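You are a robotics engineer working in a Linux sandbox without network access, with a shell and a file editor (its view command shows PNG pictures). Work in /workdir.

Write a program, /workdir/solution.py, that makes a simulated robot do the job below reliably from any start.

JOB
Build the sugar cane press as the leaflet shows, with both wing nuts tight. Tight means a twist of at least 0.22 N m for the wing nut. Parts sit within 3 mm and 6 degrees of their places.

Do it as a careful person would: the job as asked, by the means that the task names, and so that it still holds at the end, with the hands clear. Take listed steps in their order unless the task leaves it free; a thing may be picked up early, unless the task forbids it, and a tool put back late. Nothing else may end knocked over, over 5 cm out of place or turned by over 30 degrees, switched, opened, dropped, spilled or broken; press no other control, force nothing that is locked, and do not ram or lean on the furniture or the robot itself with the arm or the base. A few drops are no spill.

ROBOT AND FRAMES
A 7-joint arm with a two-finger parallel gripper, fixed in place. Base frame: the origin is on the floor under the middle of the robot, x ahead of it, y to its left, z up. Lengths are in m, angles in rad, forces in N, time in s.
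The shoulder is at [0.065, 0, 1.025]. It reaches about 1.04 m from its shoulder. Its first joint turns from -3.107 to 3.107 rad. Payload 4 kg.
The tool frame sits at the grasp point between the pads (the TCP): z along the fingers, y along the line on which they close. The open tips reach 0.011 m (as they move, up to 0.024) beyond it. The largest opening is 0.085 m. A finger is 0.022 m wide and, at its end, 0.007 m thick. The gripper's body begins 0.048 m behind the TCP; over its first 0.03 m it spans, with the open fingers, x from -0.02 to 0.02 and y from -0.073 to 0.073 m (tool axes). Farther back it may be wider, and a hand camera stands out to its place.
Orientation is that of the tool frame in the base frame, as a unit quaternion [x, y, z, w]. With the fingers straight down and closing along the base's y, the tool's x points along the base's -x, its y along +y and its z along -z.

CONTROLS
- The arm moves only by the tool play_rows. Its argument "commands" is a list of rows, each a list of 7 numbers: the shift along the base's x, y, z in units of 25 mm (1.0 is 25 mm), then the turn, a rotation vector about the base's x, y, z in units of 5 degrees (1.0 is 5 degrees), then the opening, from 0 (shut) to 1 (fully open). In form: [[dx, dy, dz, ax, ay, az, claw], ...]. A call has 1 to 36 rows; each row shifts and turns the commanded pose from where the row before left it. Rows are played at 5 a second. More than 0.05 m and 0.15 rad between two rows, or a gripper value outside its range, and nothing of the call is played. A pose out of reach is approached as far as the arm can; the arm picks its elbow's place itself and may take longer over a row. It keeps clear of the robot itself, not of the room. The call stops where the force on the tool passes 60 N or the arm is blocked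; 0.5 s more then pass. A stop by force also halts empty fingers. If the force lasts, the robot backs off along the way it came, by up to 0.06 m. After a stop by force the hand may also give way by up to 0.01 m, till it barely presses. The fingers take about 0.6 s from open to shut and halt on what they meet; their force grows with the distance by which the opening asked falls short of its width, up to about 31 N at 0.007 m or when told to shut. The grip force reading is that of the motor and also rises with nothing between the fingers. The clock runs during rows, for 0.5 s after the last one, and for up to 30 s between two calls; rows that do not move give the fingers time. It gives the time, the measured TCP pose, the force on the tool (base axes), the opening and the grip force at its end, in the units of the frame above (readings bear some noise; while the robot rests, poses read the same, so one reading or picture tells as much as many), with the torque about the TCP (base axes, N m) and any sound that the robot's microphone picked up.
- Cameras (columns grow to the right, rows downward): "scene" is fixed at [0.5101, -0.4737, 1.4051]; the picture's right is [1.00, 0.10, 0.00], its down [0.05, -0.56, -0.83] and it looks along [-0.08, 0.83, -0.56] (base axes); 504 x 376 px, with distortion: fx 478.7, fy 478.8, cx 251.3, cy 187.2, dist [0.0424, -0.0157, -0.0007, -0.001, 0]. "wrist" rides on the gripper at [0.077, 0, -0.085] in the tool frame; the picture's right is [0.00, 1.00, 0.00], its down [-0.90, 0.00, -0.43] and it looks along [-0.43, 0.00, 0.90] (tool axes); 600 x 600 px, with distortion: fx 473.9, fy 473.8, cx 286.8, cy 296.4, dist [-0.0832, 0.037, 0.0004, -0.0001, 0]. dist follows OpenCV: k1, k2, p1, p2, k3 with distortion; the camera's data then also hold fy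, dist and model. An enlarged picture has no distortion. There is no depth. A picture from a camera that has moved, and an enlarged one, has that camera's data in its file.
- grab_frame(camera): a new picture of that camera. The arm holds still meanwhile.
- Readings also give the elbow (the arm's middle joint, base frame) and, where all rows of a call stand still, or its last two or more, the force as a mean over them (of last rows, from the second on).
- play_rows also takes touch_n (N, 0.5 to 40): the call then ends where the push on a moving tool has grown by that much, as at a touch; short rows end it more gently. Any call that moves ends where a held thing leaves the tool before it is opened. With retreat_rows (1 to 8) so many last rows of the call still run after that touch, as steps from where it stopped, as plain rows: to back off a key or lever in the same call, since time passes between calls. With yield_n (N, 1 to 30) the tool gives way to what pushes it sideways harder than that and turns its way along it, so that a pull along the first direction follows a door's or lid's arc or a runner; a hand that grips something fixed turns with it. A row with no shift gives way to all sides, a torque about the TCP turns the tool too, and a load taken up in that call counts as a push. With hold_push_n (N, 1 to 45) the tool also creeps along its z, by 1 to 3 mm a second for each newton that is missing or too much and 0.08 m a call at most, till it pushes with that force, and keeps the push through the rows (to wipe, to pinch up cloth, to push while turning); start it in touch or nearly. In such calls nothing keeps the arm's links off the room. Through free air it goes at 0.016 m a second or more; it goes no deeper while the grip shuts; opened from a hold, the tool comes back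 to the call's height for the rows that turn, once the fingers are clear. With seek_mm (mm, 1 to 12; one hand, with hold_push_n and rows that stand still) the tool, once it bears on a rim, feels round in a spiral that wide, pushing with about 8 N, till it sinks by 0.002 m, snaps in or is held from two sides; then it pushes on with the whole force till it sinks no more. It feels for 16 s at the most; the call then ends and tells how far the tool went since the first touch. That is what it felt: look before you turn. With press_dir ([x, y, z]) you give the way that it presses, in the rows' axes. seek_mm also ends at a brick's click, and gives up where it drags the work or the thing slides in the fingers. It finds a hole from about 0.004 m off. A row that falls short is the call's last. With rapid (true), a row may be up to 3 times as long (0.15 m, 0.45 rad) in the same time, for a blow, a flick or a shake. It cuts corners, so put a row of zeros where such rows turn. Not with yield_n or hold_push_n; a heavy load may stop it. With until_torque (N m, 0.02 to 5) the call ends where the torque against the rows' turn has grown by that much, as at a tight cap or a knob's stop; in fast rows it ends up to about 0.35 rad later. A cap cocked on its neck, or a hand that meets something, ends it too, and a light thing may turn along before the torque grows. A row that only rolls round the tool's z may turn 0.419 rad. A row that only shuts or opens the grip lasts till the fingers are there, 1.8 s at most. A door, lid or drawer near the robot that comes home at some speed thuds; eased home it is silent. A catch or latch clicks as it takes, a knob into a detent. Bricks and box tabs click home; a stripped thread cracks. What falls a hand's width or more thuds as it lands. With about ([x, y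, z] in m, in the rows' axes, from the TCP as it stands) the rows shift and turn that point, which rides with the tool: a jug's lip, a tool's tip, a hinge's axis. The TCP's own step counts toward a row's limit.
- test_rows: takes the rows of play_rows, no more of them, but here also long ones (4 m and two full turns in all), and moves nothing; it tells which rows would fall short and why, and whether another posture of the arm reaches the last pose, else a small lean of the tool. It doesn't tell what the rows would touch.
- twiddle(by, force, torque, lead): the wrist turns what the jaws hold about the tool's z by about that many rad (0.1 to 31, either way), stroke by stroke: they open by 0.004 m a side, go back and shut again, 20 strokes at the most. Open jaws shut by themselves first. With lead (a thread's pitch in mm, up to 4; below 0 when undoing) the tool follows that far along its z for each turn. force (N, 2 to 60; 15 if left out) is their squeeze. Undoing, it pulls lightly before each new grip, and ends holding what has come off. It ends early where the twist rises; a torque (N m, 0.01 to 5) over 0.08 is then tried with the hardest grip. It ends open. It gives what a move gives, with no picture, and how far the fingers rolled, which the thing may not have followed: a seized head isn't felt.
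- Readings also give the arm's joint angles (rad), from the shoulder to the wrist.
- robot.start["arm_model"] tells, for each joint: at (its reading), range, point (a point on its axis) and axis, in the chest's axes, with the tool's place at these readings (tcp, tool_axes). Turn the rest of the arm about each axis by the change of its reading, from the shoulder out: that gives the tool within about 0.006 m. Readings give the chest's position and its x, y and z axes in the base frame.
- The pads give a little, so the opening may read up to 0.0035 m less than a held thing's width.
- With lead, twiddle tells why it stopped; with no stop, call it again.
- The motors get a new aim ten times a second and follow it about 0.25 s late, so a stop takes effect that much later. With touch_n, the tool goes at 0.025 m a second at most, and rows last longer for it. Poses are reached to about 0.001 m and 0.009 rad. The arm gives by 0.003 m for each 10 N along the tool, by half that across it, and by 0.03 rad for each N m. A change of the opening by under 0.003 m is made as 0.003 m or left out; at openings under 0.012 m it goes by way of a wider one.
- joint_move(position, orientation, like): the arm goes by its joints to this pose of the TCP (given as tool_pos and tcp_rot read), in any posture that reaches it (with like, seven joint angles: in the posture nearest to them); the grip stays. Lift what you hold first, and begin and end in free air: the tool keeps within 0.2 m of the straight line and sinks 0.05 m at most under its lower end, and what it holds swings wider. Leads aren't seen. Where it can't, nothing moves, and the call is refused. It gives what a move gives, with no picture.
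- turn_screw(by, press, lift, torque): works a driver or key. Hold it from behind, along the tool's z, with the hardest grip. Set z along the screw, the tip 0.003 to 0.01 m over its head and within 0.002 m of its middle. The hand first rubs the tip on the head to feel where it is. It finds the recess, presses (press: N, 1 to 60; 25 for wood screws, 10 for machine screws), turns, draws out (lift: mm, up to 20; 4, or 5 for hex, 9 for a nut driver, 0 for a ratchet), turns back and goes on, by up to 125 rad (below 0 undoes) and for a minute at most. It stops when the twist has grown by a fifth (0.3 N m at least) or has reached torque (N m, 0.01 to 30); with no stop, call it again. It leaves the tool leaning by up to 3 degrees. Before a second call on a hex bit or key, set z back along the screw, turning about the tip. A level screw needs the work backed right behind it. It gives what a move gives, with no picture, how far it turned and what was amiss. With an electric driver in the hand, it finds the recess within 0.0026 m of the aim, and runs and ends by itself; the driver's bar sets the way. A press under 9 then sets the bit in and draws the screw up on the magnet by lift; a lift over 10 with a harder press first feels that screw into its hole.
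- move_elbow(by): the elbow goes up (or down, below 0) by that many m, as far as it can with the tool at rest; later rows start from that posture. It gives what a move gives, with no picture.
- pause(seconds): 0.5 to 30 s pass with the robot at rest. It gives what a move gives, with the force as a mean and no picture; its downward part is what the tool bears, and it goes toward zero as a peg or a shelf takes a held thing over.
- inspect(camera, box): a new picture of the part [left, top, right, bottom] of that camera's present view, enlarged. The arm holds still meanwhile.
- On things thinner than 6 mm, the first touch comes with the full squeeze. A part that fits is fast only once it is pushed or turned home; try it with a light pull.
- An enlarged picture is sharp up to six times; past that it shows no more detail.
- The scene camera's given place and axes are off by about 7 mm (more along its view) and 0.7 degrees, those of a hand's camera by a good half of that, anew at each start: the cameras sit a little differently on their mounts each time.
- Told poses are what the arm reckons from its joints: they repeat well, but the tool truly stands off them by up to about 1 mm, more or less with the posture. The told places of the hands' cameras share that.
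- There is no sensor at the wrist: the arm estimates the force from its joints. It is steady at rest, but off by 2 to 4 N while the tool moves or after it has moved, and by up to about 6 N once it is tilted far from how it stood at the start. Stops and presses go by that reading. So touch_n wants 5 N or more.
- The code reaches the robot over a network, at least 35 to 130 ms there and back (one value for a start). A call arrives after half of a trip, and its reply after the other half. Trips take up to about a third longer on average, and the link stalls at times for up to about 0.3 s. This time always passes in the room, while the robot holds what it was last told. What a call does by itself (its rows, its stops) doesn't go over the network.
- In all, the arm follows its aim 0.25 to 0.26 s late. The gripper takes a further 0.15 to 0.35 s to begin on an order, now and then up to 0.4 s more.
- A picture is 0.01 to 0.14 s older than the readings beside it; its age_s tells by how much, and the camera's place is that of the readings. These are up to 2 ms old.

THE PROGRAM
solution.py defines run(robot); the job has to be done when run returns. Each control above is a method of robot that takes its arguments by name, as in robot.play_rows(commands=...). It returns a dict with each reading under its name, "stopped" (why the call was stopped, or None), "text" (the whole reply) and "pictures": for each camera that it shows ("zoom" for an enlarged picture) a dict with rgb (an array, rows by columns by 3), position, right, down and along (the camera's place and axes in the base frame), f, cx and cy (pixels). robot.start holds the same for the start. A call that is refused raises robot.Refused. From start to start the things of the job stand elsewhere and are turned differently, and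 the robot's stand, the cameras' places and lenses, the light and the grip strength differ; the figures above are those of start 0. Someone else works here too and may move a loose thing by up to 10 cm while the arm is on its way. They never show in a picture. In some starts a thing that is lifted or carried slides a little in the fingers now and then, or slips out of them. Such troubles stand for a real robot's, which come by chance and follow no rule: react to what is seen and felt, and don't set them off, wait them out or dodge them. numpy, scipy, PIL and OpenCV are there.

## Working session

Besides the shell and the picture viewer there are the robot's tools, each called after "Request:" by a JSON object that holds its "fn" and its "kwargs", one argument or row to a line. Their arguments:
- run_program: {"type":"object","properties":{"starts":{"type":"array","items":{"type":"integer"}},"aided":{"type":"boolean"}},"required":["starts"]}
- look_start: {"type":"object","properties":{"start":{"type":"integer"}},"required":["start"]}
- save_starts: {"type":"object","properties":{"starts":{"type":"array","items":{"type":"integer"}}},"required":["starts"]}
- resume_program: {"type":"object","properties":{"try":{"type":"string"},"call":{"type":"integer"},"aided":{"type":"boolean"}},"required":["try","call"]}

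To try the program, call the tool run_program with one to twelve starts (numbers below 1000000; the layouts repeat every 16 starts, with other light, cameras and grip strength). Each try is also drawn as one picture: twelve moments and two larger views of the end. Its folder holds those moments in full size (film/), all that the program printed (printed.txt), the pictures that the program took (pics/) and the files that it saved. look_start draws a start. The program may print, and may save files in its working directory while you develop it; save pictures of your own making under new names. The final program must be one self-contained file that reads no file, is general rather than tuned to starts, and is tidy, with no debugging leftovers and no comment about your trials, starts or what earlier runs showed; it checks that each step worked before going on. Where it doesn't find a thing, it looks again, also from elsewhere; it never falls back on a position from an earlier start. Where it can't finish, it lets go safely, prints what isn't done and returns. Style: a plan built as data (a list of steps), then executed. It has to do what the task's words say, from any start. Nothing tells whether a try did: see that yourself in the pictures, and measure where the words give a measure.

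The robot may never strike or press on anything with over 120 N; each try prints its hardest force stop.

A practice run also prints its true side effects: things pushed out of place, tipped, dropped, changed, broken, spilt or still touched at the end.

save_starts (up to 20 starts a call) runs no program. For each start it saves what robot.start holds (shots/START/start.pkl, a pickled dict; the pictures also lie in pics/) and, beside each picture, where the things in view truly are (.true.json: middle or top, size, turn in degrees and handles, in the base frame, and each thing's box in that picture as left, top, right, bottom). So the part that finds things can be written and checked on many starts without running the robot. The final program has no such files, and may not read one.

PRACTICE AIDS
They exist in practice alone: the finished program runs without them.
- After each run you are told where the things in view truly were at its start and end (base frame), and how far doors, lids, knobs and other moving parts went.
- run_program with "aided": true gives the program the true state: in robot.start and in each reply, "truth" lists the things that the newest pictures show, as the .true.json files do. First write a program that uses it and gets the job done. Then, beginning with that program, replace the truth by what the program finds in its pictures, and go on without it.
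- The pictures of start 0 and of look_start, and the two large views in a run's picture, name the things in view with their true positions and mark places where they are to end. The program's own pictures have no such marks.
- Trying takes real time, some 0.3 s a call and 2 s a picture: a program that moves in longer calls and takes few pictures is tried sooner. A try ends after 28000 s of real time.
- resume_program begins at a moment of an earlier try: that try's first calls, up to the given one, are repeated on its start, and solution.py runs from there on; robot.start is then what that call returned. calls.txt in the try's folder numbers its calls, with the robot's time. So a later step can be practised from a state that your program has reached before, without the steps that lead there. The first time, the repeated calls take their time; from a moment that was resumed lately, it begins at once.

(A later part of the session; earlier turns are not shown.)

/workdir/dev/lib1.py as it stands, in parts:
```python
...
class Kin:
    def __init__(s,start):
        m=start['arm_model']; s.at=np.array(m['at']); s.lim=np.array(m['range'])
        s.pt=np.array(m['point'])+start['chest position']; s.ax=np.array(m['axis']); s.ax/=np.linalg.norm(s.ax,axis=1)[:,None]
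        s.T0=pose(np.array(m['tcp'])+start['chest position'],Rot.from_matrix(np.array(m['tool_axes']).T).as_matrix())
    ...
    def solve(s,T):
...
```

```bash
cd /workdir; head -32 runs/007_start0/printed.txt | cut -c1-120; cat > dev/hand.py <<'E'
import sys; sys.path.insert(0,'dev')
from lib1 import *
P=pickle.load(open('runs/007_start0/pics.pkl','rb'))
out=[]
for p in [P[i] for i in (0,1,2,4,5,7)]:
    # rectified onto the tool's plane, 3 px/mm, with a 10 mm grid
    T=p['T']; ax=0 if p['tag']=='side' else 1
    u,v=np.meshgrid(np.arange(-330,330)/3000,np.arange(-660,120)/3000)
    X=T[:3,3]+u[...,None]*T[:3,ax]+v[...,None]*T[:3,2]-p['position']
    im=cv2.remap(p['rgb'],(p['f']*(X@p['right'])/(X@p['along'])+p['cx']).astype('f4'),(p['f']*(X@p['down'])/(X@p['along'])+p['cy']).astype('f4'),cv2.INTER_CUBIC)
    im=(255*(im/255)**0.6).astype('u1')
    for k in range(0,660,30): im[:,k]=im[:,k]*0.7+np.array([0,0,76]) if k!=330 else (255,0,0)
    for k in range(0,780,30): im[k]=im[k]*0.7+np.array([0,0,76]) if k!=660 else (255,0,0)
    for k in range(0,780,60): cv2.putText(im,str((k-660)//3),(2,k+10),0,0.4,(255,255,0))
    for k in range(30,660,60): cv2.putText(im,str((k-330)//3),(k,770),0,0.4,(255,255,0))
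    cv2.putText(im,str(p['gap']),(500,20),0,0.6,(255,255,0)); out.append(im)
cv2.imwrite('pics/m.png',np.vstack([np.hstack(out[:3]),np.hstack(out[3:])])[...,::-1])
E
python3 dev/hand.py
```

```text
True
True
0.0852
0.068
0.0472
0.03
0.0132
[[0.2, 0, 0]] [-0.4 -0.2  0.2] [-0.4 -0.2  0.2]
[[0.2, 0, 0]] [-0.1  0.   0. ] [-0.5 -0.2  0.2]
[[0.2, 0, 0]] [0.1 0.  0. ] [-0.4 -0.2  0.2]
[[0.2, 0, 0]] [ 0.9  0.  -0.1] [ 0.5 -0.2  0.1]
[[0.2, 0, 0]] [0.  0.1 0.1] [ 0.5 -0.1  0.2]
[[-0.4, 0, 0]] [0. 0. 0.] [ 0.5 -0.1  0.2]
[[-0.4, 0, 0]] [-1.  -0.1  0.1] [-0.5 -0.2  0.3]
[[-0.4, 0, 0]] [ 0.   0.  -0.1] [-0.5 -0.2  0.2]
[[0, 0.4, 0]] [0. 0. 0.] [-0.5 -0.2  0.2]
[[0, 0.4, 0]] [0. 0. 0.] [-0.5 -0.2  0.2]
[[0, 0.4, 0]] [-0.2  1.4  0.1] [-0.7  1.2  0.3]
[[0, -0.2, 0]] [ 0.  -0.1 -0.1] [-0.7  1.1  0.2]
[[0, -0.2, 0]] [0. 0. 0.] [-0.7  1.1  0.2]
[[0, -0.2, 0]] [0. 0. 0.] [-0.7  1.1  0.2]
[[0, 0.6, 0]] [0. 0. 0.] [-0.7  1.1  0.2]
[[0, -0.6, 0]] [0. 0. 0.] [-0.7  1.1  0.2]
[[0.6, 0, 0]] [ 0.2 -1.2  0. ] [-0.5 -0.1  0.2]
[[-0.6, 0, 0]] [0.  0.2 0.1] [-0.5  0.1  0.3]
[[0, 0, 3], [0.2, 0, -3], [0, 0, 0], [0, 0, 0]] [ 0.  -0.1  0.1] [-0.5  0.   0.4]
[[0, 0, 3], [0.2, 0, -3], [0, 0, 0], [0, 0, 0]] [ 0.3  0.3 -0.2] [-0.2  0.3  0.2]
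[[0, 0, 3], [-0.2, 0, -3], [0, 0, 0], [0, 0, 0]] [-0.2 -0.1  0.2] [-0.4  0.2  0.4]
[[0, 0, 3], [-0.2, 0, -3], [0, 0, 0], [0, 0, 0]] [-0.3  0.   0.3] [-0.7  0.2  0.7]
[[0, 0, -5], [0, 0, 0], [0, 0, 0], [0, 0, 0], [0, 0, 0]] [-0.4  0.  -5. ] [-1.1  0.2 -4.3]
[[0, 0, -5], [0, 0, 0], [0, 0, 0], [0, 0, 0], [0, 0, 0]] [ 0.  -0.1 -4.8] [-1.1  0.1 -9.1]
[[0, 0, -1], [0, 0, -1], [0, 0, -1], [0, 0, -1], [0, 0, -1]] [ 0.3  0.1 -6. ] [ -0.8   0.2 -15.1]
```

View /workdir/pics/m.png

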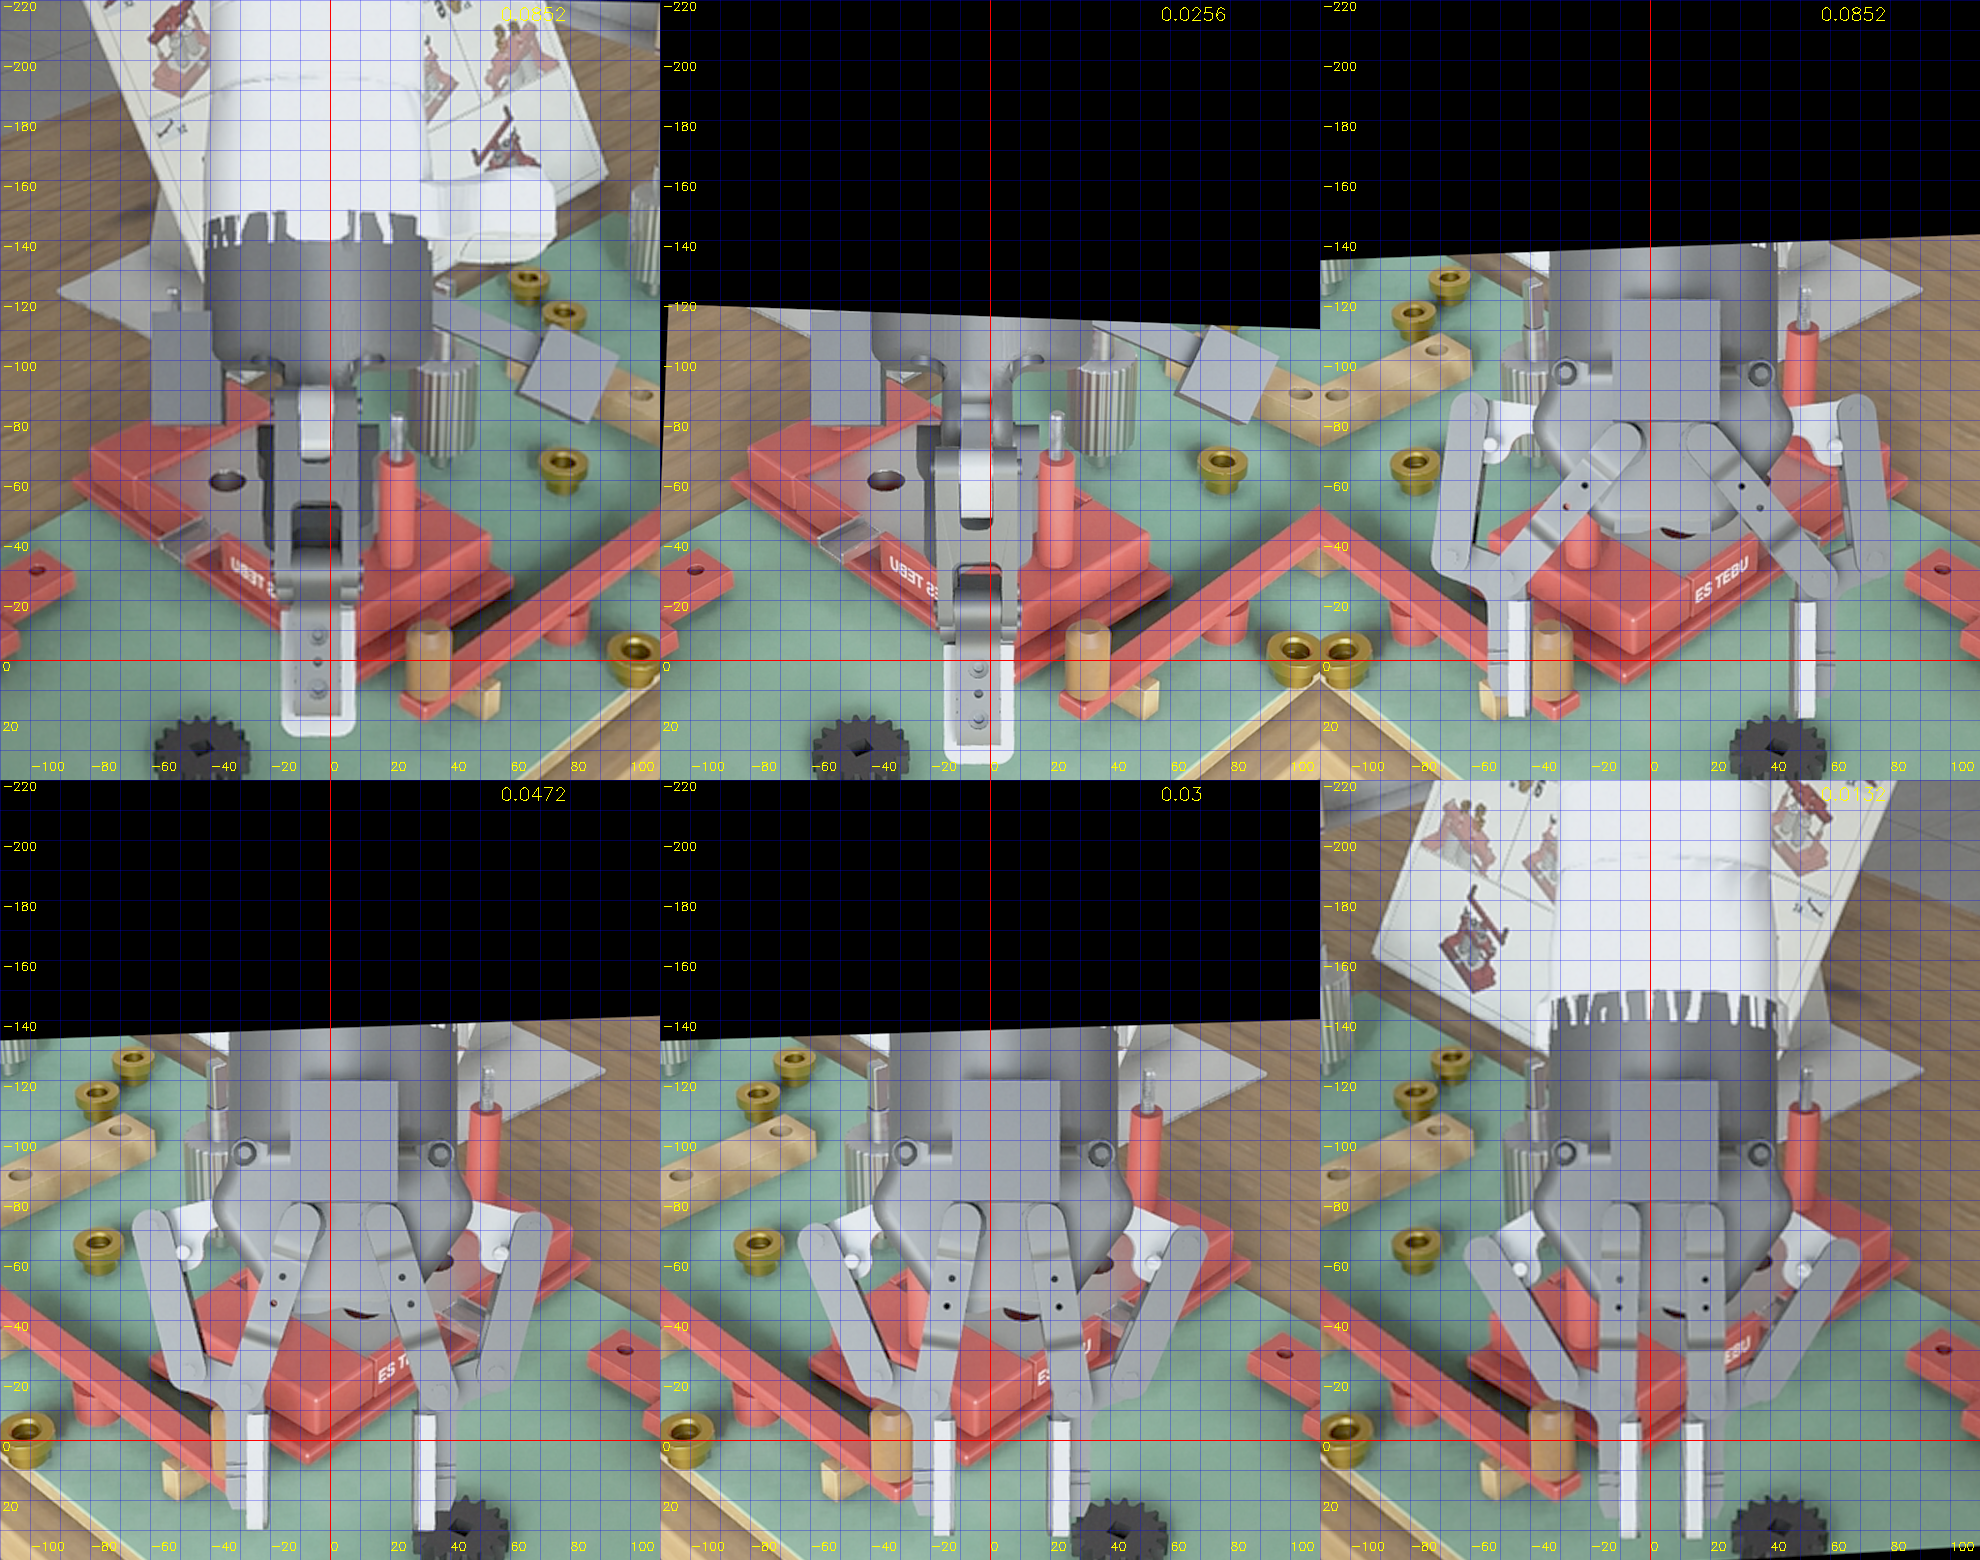

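```bash
cd /workdir; mkdir -p src; cat > src/10_geometry.py <<'E'
# ---------------------------------------------------------------- geometry
MM = 0.001
DEG = np.pi / 180
EYE = np.eye(3)
UP = EYE[2]
DOWN = np.diag([-1.0, 1.0, -1.0])
inv = np.linalg.inv
norm = np.linalg.norm


def rot(vector):
    return cv2.Rodrigues(np.array(vector, float))[0]


def rx(angle):
    return rot([angle, 0, 0])


def ry(angle):
    return rot([0, angle, 0])


def rz(angle):
    return rot([0, 0, angle])


def rotvec(R):
    return Rotation.from_matrix(R[:3, :3]).as_rotvec()


def pose(t=(0, 0, 0), R=EYE):
    T = np.eye(4)
    T[:3, :3], T[:3, 3] = R, t
    return T


def apply(T, points):
    return np.asarray(points, float) @ T[:3, :3].T + T[:3, 3]


def shifted(T, by):
    return pose(T[:3, 3] + by, T[:3, :3])


def turned(T, R, about):
    return pose(R @ (T[:3, 3] - about) + about, R @ T[:3, :3])


def unit(v):
    return v / np.maximum(norm(v, axis=-1, keepdims=True), 1e-12)


def wrap(angle, period=2 * np.pi):
    return (angle + period / 2) % period - period / 2


def yaw_of(T):
    return np.arctan2(T[1, 0] - T[0, 1], T[0, 0] + T[1, 1])


def tilt_of(T):
    return np.arccos(np.clip(T[2, 2], -1, 1))


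def swing(a, b):
    """The shortest rotation that takes direction a to direction b."""
    axis = np.cross(a, b)
    return rot(unit(axis) * np.arctan2(norm(axis), a @ b))


def circle(r, x=0.0, y=0.0, n=40):
    a = np.arange(n) * 2 * np.pi / n
    return np.c_[x + r * np.cos(a), y + r * np.sin(a)]


def rect(w, h, x=0.0, y=0.0):
    return np.array([[-w, -h], [w, -h], [w, h], [-w, h]]) / 2 + [x, y]


def along_loop(loop, step):
    """Points about a step apart on a closed line, and the line's direction at each."""
    ends = np.roll(loop, -1, 0)
    counts = np.maximum(1, np.round(norm(ends - loop, axis=1) / step + 0.0137)).astype(int)
    side = np.repeat(np.arange(len(loop)), counts)
    share = np.concatenate([(np.arange(n) + 0.5) / n for n in counts])[:, None]
    return loop[side] + share * (ends - loop)[side], unit(ends - loop)[side]


class Solid:
    """A body made from a flat figure. Given in mm, kept in m."""

    def __init__(self, loops, low, high, frame):
        self.loops = [np.array(loop, float) * MM for loop in loops]
        self.low, self.high = np.array(low) * MM, np.array(high) * MM
        self.frame = pose(frame[:3, 3] * MM, frame[:3, :3])
        self.into = inv(self.frame)

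    @cached_property
    def field(self):
        corner = self.loops[0].min(0)
        cell = max(np.ptp(self.loops[0], axis=0).max() / 400, 0.08 * MM)
        corner = corner - 30 * cell
        size = ((self.loops[0].max(0) - corner) / cell).astype(int) + 30
        mask = np.zeros(size[::-1], np.uint8)
        cv2.fillPoly(mask, [np.round((p - corner) / cell * 16).astype(np.int32) for p in self.loops], 1, shift=4)
        signed = cv2.distanceTransform(1 - mask, cv2.DIST_L2, 5) - cv2.distanceTransform(mask, cv2.DIST_L2, 5)
        return corner, cell, size, (signed + mask * 1.5) * cell

    def flat_distance(self, u, v):
        corner, cell, size, signed = self.field
        u, v = (u - corner[0]) / cell + 0.5, (v - corner[1]) / cell + 0.5
        i, j = np.clip(u, 0, size[0] - 1), np.clip(v, 0, size[1] - 1)
        inner = signed[j.astype(int), i.astype(int)]
        return np.maximum(inner, 0.7 * inner) + cell * np.hypot(u - i, v - j)

    def hides(self, points, eye):
        """Which of the points are out of sight of the eye because of this body."""
        p = apply(self.into, points)
        ray = unit(apply(self.into, eye) - p)
        ray[np.abs(ray) < 1e-9] = 1e-9
        a, b = (self.low - p) / ray, (self.high - p) / ray
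        enter, leave = np.maximum(np.minimum(a, b).max(1), 0.4 * MM), np.maximum(a, b).min(1)
        hidden = leave > enter
        if hidden.any():
            t = enter[hidden, None] + (leave - enter)[hidden, None] * np.linspace(0.1, 0.99, 14) ** 1.7
            hidden[hidden] = self.distance(p[hidden, None] + t[..., None] * ray[hidden, None]).min(1) < -0.1 * MM
        return hidden


class Slab(Solid):
    """An outline with holes, drawn out along z."""

    def __init__(self, outline, z0, z1, holes=(), frame=pose()):
        outline = np.array(outline, float)
        super().__init__([outline, *holes], [*outline.min(0), z0], [*outline.max(0), z1], frame)

    def distance(self, p):
        side = self.flat_distance(p[..., 0], p[..., 1])
        end = np.maximum(self.low[2] - p[..., 2], p[..., 2] - self.high[2])
        return np.where((side > 0) & (end > 0), np.hypot(side, end), np.maximum(side, end))

    def edges(self, step):
        z0, z1 = self.low[2], self.high[2]
        n = max(1, round((z1 - z0) / step + 0.0137))
        for loop in self.loops:
            p, t = along_loop(loop, step)
            for z in (z0, z1):
                yield np.c_[p, np.full(len(p), z)], np.c_[t, np.zeros(len(p))]
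            if len(loop) < 16:
                z = z0 + (np.arange(n) + 0.5) / n * (z1 - z0)
                yield np.c_[np.repeat(loop, n, 0), np.tile(z, len(loop))], np.tile(UP, (n * len(loop), 1))

    def limbs(self, eye, step):
        return []


class Lathe(Solid):
    """A profile of (radius, z) points, spun about z."""

    def __init__(self, profile, frame=pose()):
        self.profile = np.array(profile, float)
        r, z = self.profile.T
        figure = np.c_[np.where(r == 0, -3, r), z]
        super().__init__([figure], [-r.max(), -r.max(), z.min()], [r.max(), r.max(), z.max()], frame)
        self.profile *= MM

    def distance(self, p):
        return self.flat_distance(np.hypot(p[..., 0], p[..., 1]), p[..., 2])

    def edges(self, step):
        for r, z in self.profile[self.profile[:, 0] > 0]:
            c = circle(1, n=max(16, round(2 * np.pi * r / step)))
            yield np.c_[c * r, np.full(len(c), z)], np.c_[-c[:, 1], c[:, 0], np.zeros(len(c))]

    def limbs(self, eye, step):
        """The outlines of the round sides, which shift with the eye."""
        for (r0, z0), (r1, z1) in zip(self.profile, self.profile[1:]):
            if r0 == r1 and z1 > z0 and norm(eye[:2]) > 1.5 * r0:
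                n = max(2, round((z1 - z0) / step + 0.0137))
                z = z0 + (np.arange(n) + 0.5) / n * (z1 - z0)
                for side in (1, -1):
                    a = np.arctan2(eye[1], eye[0]) + side * np.arccos(r0 / norm(eye[:2]))
                    yield np.c_[np.full(n, r0 * np.cos(a)), np.full(n, r0 * np.sin(a)), z], np.tile(UP, (n, 1))


def box(x0, x1, y0, y1, z0, z1):
    return Slab(rect(x1 - x0, y1 - y0, (x0 + x1) / 2, (y0 + y1) / 2), z0, z1)


class Shape:
    """Solids that make up one rigid part."""

    def __init__(self, solids, step, folds=1):
        self.solids, self.step, self.folds = solids, step * MM, folds
        self.points, self.tangents = self.gather(lambda s: s.edges(self.step))
        self.middle = (self.points.min(0) + self.points.max(0)) / 2
        self.radius = norm(self.points - self.middle, axis=1).max()

    def gather(self, lines_of):
        lines = [(apply(s.frame, p), t @ s.frame[:3, :3].T) for s in self.solids for p, t in lines_of(s)]
        return [np.concatenate([np.zeros((0, 3))] + [line[k] for line in lines]) for k in (0, 1)]

    def lines(self, eye):
        p, t = self.gather(lambda s: s.limbs(apply(s.into, eye), self.step))
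        return np.r_[self.points, p], np.r_[self.tangents, t]

    def distance(self, points):
        return np.min([s.distance(apply(s.into, points)) for s in self.solids], 0)

    def hides(self, points, eye):
        hidden = np.zeros(len(points), bool)
        for s in self.solids:
            hidden[~hidden] = s.hides(points[~hidden], eye)
        return hidden


class Thing:
    """A shape at a place."""

    def __init__(self, kind, T, shape=None):
        self.kind, self.T, self.shape, self.score = kind, T, shape or SHAPES[kind], 0.0

    @property
    def middle(self):
        return apply(self.T, self.shape.middle)

    def distance(self, points):
        return self.shape.distance(apply(inv(self.T), points))

    def hides(self, points, eye):
        into = inv(self.T)
        return self.shape.hides(apply(into, points), apply(into, eye))


E
cat > src/00_head.py <<'E'
"""Builds the sugar cane press as its leaflet shows."""
from functools import cached_property, lru_cache

import cv2
import numpy as np
from scipy.spatial.transform import Rotation

E
cat > src/30_vision.py <<'E'
# ---------------------------------------------------------------- fitting shapes to pictures
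class Camera:
    """How the hand camera truly sits, relative to its told place."""

    def __init__(self):
        self.error = pose()


class View:
    """One picture without distortion, and the hand as it stood in it."""

    def __init__(self, picture, camera, hand=None):
        self.rgb, self.camera, self.hand = picture["rgb"], camera, hand
        self.f, self.centre = picture["f"], np.array([picture["cx"], picture["cy"]])
        axes = Rotation.from_matrix(np.c_[picture["right"], picture["down"], picture["along"]])
        self.told = pose(picture["position"], axes.as_matrix())
        self.levels = {}

    @property
    def T(self):
        return self.told @ self.camera.error

    def project(self, points):
        p = apply(inv(self.T), points)
        return self.f * p[..., :2] / np.maximum(p[..., 2:], 1e-3) + self.centre

    def on_plane(self, pixels, z):
        T = self.T
        flat = (np.asarray(pixels, float) - self.centre) / self.f
        ray = flat @ T[:3, :2].T + T[:3, 2]
        return T[:3, 3] + ray * (z - T[2, 3]) / np.minimum(ray[..., 2:], -1e-3)

    def shows(self, pixels, margin=3):
        return ((pixels > margin) & (pixels < np.array(self.rgb.shape[1::-1]) - 1 - margin)).all(-1)

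    def pixel_size(self, point):
        return max(apply(inv(self.T), point)[2], 0.02) / self.f

    def slopes(self, shrink):
        """The picture's colour slopes along x and y at about that coarseness, and the coarseness used."""
        shrink = 2 ** (max(0, round(2 * np.log2(shrink))) / 2)
        if shrink not in self.levels:
            image = np.log(self.rgb.astype(np.float32) + 25)
            image = cv2.GaussianBlur(image, (0, 0), max(1.0, 0.8 * shrink))
            image = cv2.warpAffine(image, np.eye(2, 3) / shrink, [int(n / shrink) for n in image.shape[1::-1]])
            self.levels[shrink] = [cv2.Sobel(image, -1, *d, scale=1 / 8) for d in ((1, 0), (0, 1))]
        return *self.levels[shrink], shrink

    def edges_of(self, thing, others=()):
        """Points and directions, in the thing's frame, of those of its edges that this picture shows."""
        eye = self.T[:3, 3]
        own_eye = apply(inv(thing.T), eye)
        p, t = thing.shape.lines(own_eye)
        keep = self.shows(self.project(apply(thing.T, p))) & (np.abs((t * unit(p - own_eye)).sum(1)) < 0.94)
        for other in [thing, self.hand, *others]:
            if other is not None and keep.any():
                keep[keep] = ~other.hides(apply(thing.T, p[keep]), eye)
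        return p[keep], t[keep]

    def normals(self, points, tangents):
        pixels = self.project(points)
        along = unit(self.project(points + 0.1 * MM * tangents) - pixels)
        return pixels, np.c_[-along[:, 1], along[:, 0]]


def edge_strength(gx, gy, nx, ny):
    """From 0 to 1: how clear an edge across the direction (nx, ny) is."""
    across, along = norm(gx * nx + gy * ny, axis=-1), norm(gy * nx - gx * ny, axis=-1)
    clear = np.maximum(across - 1.3 * along - 0.004, 0)
    return clear / (clear + 0.025), across


class Trace:
    """The edges that a picture has near the edges of a thing."""
    STEPS = np.arange(-9, 9.1, 0.5)

    def __init__(self, view, thing, reach, others):
        self.view, self.thing = view, thing
        self.points, tangents = view.edges_of(thing, others)
        gx, gy, self.shrink = view.slopes(reach / 7 / view.pixel_size(thing.middle))
        self.pixels, self.normal = view.normals(apply(thing.T, self.points), tangents @ thing.T[:3, :3].T)
        if len(self.points):
            line = (self.pixels[:, None] / self.shrink + self.STEPS[:, None] * self.normal[:, None]).astype(np.float32)
            gx, gy = (cv2.remap(g, line, None, cv2.INTER_LINEAR) for g in (gx, gy))
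            strength, s = edge_strength(gx, gy, self.normal[:, :1, None], self.normal[:, 1:, None])
            before, here, after = s[:, :-2], s[:, 1:-1], s[:, 2:]
            self.strength = strength[:, 1:-1] * ((here >= before) & (here > after))
            self.offset = self.STEPS[1:-1] + 0.25 * (after - before) / np.maximum(2 * here - before - after, 1e-9)

    def match(self, spread):
        """For each point: the distance to its best edge, that edge's weight, and the distance's slope."""
        T = self.view.T
        p = apply(inv(T) @ self.thing.T, self.points)
        flat = p[:, :2] / p[:, 2:]
        moved = ((self.view.f * flat + self.view.centre - self.pixels) * self.normal).sum(1) / self.shrink
        gaps = self.offset - moved[:, None]
        weights = self.strength * np.exp(-0.5 * np.minimum((gaps / spread) ** 2, 50))
        rows, best = np.arange(len(p)), weights.argmax(1)
        slope = np.c_[self.normal, -(self.normal * flat).sum(1)] * self.view.f / self.shrink / p[:, 2:]
        return gaps[rows, best], weights[rows, best], p, slope


def fit(thing, views, reaches, others=(), sure=(0.02, 0.02, 0.02, 0.5, 0.5, 0.5), camera=None):
    """Moves the thing (and the camera, if given) till its edges lie on those of the pictures.

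    reaches: how far off it may be in each round, in mm; sure: how far its shift and turn may stray.
    """
    start = Thing(thing.kind, thing.T, thing.shape)
    stiffness = np.r_[np.array(sure, float) ** -2, np.full(6, 1.0 if camera else 1e20)]
    for reach in reaches:
        traces = [t for t in (Trace(v, thing, reach * MM, others) for v in views) if len(t.points)]
        for spread in (5, 3.5, 2.5, 1.8, 1.3, 1.0):
            H, g = np.diag(stiffness), np.zeros(12)
            g[:6] = stiffness[:6] * np.r_[start.middle - thing.middle, rotvec(start.T @ inv(thing.T))]
            for trace in traces:
                gap, weight, p, slope = trace.match(spread)
                T = trace.view.T
                push = slope @ T[:3, :3].T
                J = np.c_[push, np.cross(apply(T, p) - thing.middle, push), -slope, -np.cross(p, slope)]
                weight = weight / spread ** 2
                H += (J.T * weight) @ J
                g += J.T @ (weight * gap)
            step = np.linalg.solve(H, g)
            thing.T = shifted(turned(thing.T, rot(step[3:6]), thing.middle), step[:3])
            if camera:
                camera.error = camera.error @ pose(step[6:9], rot(step[9:]))
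    weights = np.concatenate([np.zeros(10)] + [t.match(1.2)[1] for t in traces])
    thing.score = weights.mean()
    return thing


E
cat > dev/shapes0.py <<'E'
def gear_outline(tip,root,wt,wr,ph=0):
    a=np.array([-wr,-wt,wt,wr])*DEG; r=np.array([root,tip,tip,root])
    A=(np.arange(16)[:,None]*np.pi/8+a+ph*DEG).ravel(); R=np.tile(r,16)
    return np.c_[R*np.cos(A),R*np.sin(A)]
DIMS=dict(
 bush=dict(bore=7.2,spig=10.3,zf=11.6,R=15,H=19.6,cr=8.9,cz=18),
 gear=dict(tip=24.6,root=19.2,wt=2.3,wr=7.3,H=12,sq=10.1,ph=0),
 nut=dict(R=8.5,H=12,bore=4.6,th=2,x1=7,z1=2.5,x2=12,z2=4,x3=19,z3=14,x4=18,z4=22,x5=12.5,z5=22,x6=6.5,z6=12),
 roller=dict(stub=6.7,z1=14,R=20.7,z2=74,neck=6.7,z3=98,sq=9.5,H=128),
 plate=dict(L=106,l=52,W=34,w=15,H=12,hr=10.7,hx=31,hy=15.5,ky=15.5,sx=92,sr=4.7),
 bar=dict(L=125,w=7.5,z1=22,z2=30,hub=13,hubH=22,gx=114,gr=10.5,gz=66,tr=5,H=70),
 base=dict(L=125,W=62,z1=8,L2=115,W2=55,z2=36,tl=65,tw=50,zt=32,hr=10.6,hx=31,hy=15.5,ky=15.5,sx=92,pr=10,zp=105,sr=4,H=131,spw=11,spy=82),
 rack=dict(L=85,W=17,H=16,hx=60,hr=7.5),
)
def make(kind,d):
    class o: pass
    o=o(); o.__dict__.update(d)
    if kind=='bush': return Shape([Lathe([(o.bore,0),(o.spig,0),(o.spig,o.zf),(o.R,o.zf),(o.R,o.H),(o.cr,o.H),(o.bore,o.cz)])],1.5,0)
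    if kind=='gear': return Shape([Slab(gear_outline(o.tip,o.root,o.wt,o.wr,o.ph),0,o.H,[rect(o.sq,o.sq)])],1.5,4)
    if kind=='nut':
        w=[(o.x1,o.z1),(o.x2,o.z2),(o.x3,o.z3),(o.x4,o.z4),(o.x5,o.z5),(o.x6,o.z6)]
        return Shape([Lathe([(o.bore,0),(o.R,0),(o.R,o.H),(o.bore,o.H)])]+[Slab(w,-o.th,o.th,frame=pose(R=rz(a)@rx(np.pi/2))) for a in (0,np.pi)],1.2,2)
    if kind=='roller': return Shape([Lathe([(0,0),(o.stub,0),(o.stub,o.z1),(o.R,o.z1),(o.R,o.z2),(o.neck,o.z2),(o.neck,o.z3),(0,o.z3)]),Slab(rect(o.sq,o.sq),o.z3,o.H)],2,4)
    if kind=='plate':
        q=[(o.L,o.w),(o.l,o.w),(o.l,o.W),(-o.l,o.W),(-o.l,o.w),(-o.L,o.w)]
        return Shape([Slab(q+[(-x,-y) for x,y in q],0,o.H,[circle(o.hr,0,o.ky),circle(o.hr,o.hx,-o.hy),circle(o.hr,-o.hx,-o.hy),circle(o.sr,o.sx,0,20),circle(o.sr,-o.sx,0,20)])],3)
    if kind=='bar': return Shape([box(-o.L,o.L,-o.w,o.w,o.z1,o.z2),Lathe([(0,0),(o.hub,0),(o.hub,o.hubH),(0,o.hubH)])]+[Lathe([(0,o.z2),(o.gr,o.z2),(o.gr,o.gz),(o.tr,o.H),(0,o.H)],pose([s*o.gx,0,0])) for s in (1,-1)],3,2)
    if kind=='base':
        return Shape([box(-o.L,o.L,-o.W,o.W,0,o.z1),Slab(rect(2*o.L2,2*o.W2),o.z1,o.z2,[rect(2*o.tl,2*o.tw)]),
          Slab(rect(2*o.tl,2*o.tw),o.z1,o.zt,[circle(o.hr,0,o.ky),circle(o.hr,o.hx,-o.hy),circle(o.hr,-o.hx,-o.hy)])]+
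          [Lathe([(0,o.z2),(o.pr,o.z2),(o.pr,o.zp),(o.sr,o.zp),(o.sr,o.H),(0,o.H)],pose([s*o.sx,0,0])) for s in (1,-1)],3)
    if kind=='rack': return Shape([Slab(rect(2*o.L,2*o.W),0,o.H,[circle(o.hr,x,0,24) for x in (-o.hx,0,o.hx)])],3,2)
SHAPES={k:make(k,d) for k,d in DIMS.items()}
E
cat > dev/tools.py <<'E'
import pickle, json, sys, time, glob
def draw(view,things,scale=1,others=()):
    im=cv2.resize(view.rgb,None,fx=scale,fy=scale,interpolation=cv2.INTER_CUBIC).copy()
    for th in things:
        p,t=view.edges_of(th,[o for o in list(things)+list(others) if o is not th])
        for u in view.project(apply(th.T,p)): cv2.circle(im,tuple(np.round(((u+0.5)*scale-0.5)*16).astype(int)),14,(0,255,255) if th.kind in('base','plate','bar') else (255,0,255),-1,cv2.LINE_AA,4)
    return im
def sheet(ims,name='pics/m.png',cols=3):
    ims=list(ims); h=max(i.shape[0] for i in ims); w=max(i.shape[1] for i in ims)
    ims=[np.pad(i,((0,h-i.shape[0]),(0,w-i.shape[1]),(0,0))) for i in ims]
    while len(ims)%cols: ims.append(ims[0]*0)
    cv2.imwrite(name,np.vstack([np.hstack(ims[i:i+cols]) for i in range(0,len(ims),cols)])[...,::-1])
np.set_printoptions(precision=4,suppress=True,linewidth=160)
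E
cat > dev/dims.py <<'E'
for f in ['src/00_head.py','src/10_geometry.py','src/30_vision.py','dev/shapes0.py','dev/tools.py']: exec(compile(open(f).read(),f,'exec'))
P=pickle.load(open('runs/006_start0/pics.pkl','rb'))
cam=Camera()
V={}
for p in P:
    if p['tag'] in DIMS: V.setdefault(p['tag'],[]).append(View(p,cam))
Z=0.7517
def at(kind,c,yaw,R=None):
    R=rz(yaw*DEG)@(EYE if R is None else R); return Thing(kind,pose(np.array(c)-R@SHAPES[kind].middle,R))
TH=dict(base=at('base',[0.524-0.0075,0.402+0.007,0.817],48),plate=at('plate',[0.718,0.293,0.766],-45),gear=at('gear',[0.557,0.222,0.758],59),
 nut=at('nut',[0.535,0.097,0.76],89,rx(np.pi/2)),bar=at('bar',[0.364,0.322,0.787],-45),bush=at('bush',[0.189,0.421,0.762],0),roller=at('roller',[0.144,0.701,0.816],113),
 rack=at('rack',[0.364+0.7071*(0.115-0.2),0.322+0.7071*(0.115+0.2),0.76],45))
def dimfit(kind,reaches,fixed=(),cal=False):
    th=TH[kind]; d=DIMS[kind]; keys=[k for k in d if k not in fixed]
    for reach in reaches:
        th.shape=make(kind,d)
        trs=[Trace(v,th,reach*MM,()) for v in V[kind]]
        Js=[]
        for tr in trs:
            eye=apply(inv(th.T),tr.view.T[:3,3]); p0=th.shape.lines(eye)[0]
            idx=np.array([np.abs(p0-q).sum(1).argmin() for q in tr.points]); dp=[]
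            for k in keys:
                p1=make(kind,dict(d,**{k:d[k]+1e-5})).lines(eye)[0]
                dp.append((p1[idx]-p0[idx])/1e-5 if p1.shape==p0.shape else p0[idx]*0)
            Js.append(np.array(dp))
        n=12+len(keys)
        for spread in (4,3,2,1.5,1.2,1,1):
            H=np.diag(np.r_[np.full(6,10.),np.full(6,1. if cal else 1e20),np.full(len(keys),(7/reach)**2*0.3)]); g=np.zeros(n)
            if kind=='bush': H[5,5]=1e6
            for tr,dp in zip(trs,Js):
                gap,w,p,sl=tr.match(spread); T=tr.view.T; push=sl@T[:3,:3].T
                J=np.c_[push,np.cross(apply(T,p)-th.middle,push),-sl,-np.cross(p,sl),(dp*(push@th.T[:3,:3])).sum(2).T]
                H+=(J.T*w)@J; g+=J.T@(w*gap)
            s=np.linalg.solve(H,g)
            th.T=shifted(turned(th.T,rot(s[3:6]),th.middle),s[:3]); cam.error=cam.error@pose(s[6:9],rot(s[9:12]))
            for k,x in zip(keys,s[12:]): d[k]+=x
            for tr,dp in zip(trs,Js): tr.points=tr.points+np.tensordot(s[12:],dp,1)
    th.shape=make(kind,d)
    print(kind,{k:round(float(v),2) for k,v in d.items()},'\n   ',th.T[:3,3],rotvec(th.T)/DEG,[round(t.match(1.2)[1].mean(),2) for t in trs])
    if cal: print('cam',cam.error[:3,3]*1000,rotvec(cam.error)/DEG)
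if __name__=='__main__':
    t=time.time()
    fit(TH['plate'],V['plate'],[12,8,5],camera=cam); print(cam.error[:3,3]*1000,rotvec(cam.error)/DEG,time.time()-t)
    dimfit('plate',[5,3,2,2],cal=True)
    fit(TH['base'],V['base'],[12,8]); dimfit('base',[10,8,6,5,3,2],cal=False)
    sheet([draw(v,[TH['base']]) for v in V['base'][::2]]+[draw(v,[TH['plate']]) for v in V['plate']])
E
python3 dev/dims.py
```

```text
[-0.1018  0.095   2.7813] [ 0.8376  0.0525 -0.2635] 0.09812736511230469
plate {'L': 105.62, 'l': 51.96, 'W': 34.06, 'w': 14.69, 'H': 11.51, 'hr': 10.72, 'hx': 31.04, 'hy': 15.84, 'ky': 15.25, 'sx': 91.88, 'sr': 4.63} 
    [0.7192 0.2922 0.7609] [ -0.3096   0.365  -45.1159] [np.float64(0.73), np.float64(0.74)]
cam [-0.4437 -3.8457  3.9893] [ 0.1066  0.1304 -0.0899]
base {'L': 124.9, 'W': 61.97, 'z1': 7.48, 'L2': 111.44, 'W2': 55.63, 'z2': 31.73, 'tl': 65.62, 'tw': 49.83, 'zt': 28.17, 'hr': 10.62, 'hx': 31.01, 'hy': 15.67, 'ky': 15.34, 'sx': 91.69, 'pr': 9.41, 'zp': 98.73, 'sr': 3.96, 'H': 124.47, 'spw': 11.0, 'spy': 82.0} 
    [0.5172 0.408  0.7585] [ 0.1696 -0.0584 48.4142] [np.float64(0.64), np.float64(0.63), np.float64(0.66), np.float64(0.56), np.float64(0.65), np.float64(0.66), np.float64(0.58), np.float64(0.68), np.float64(0.61), np.float64(0.51), np.float64(0.55), np.float64(0.63)]
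```

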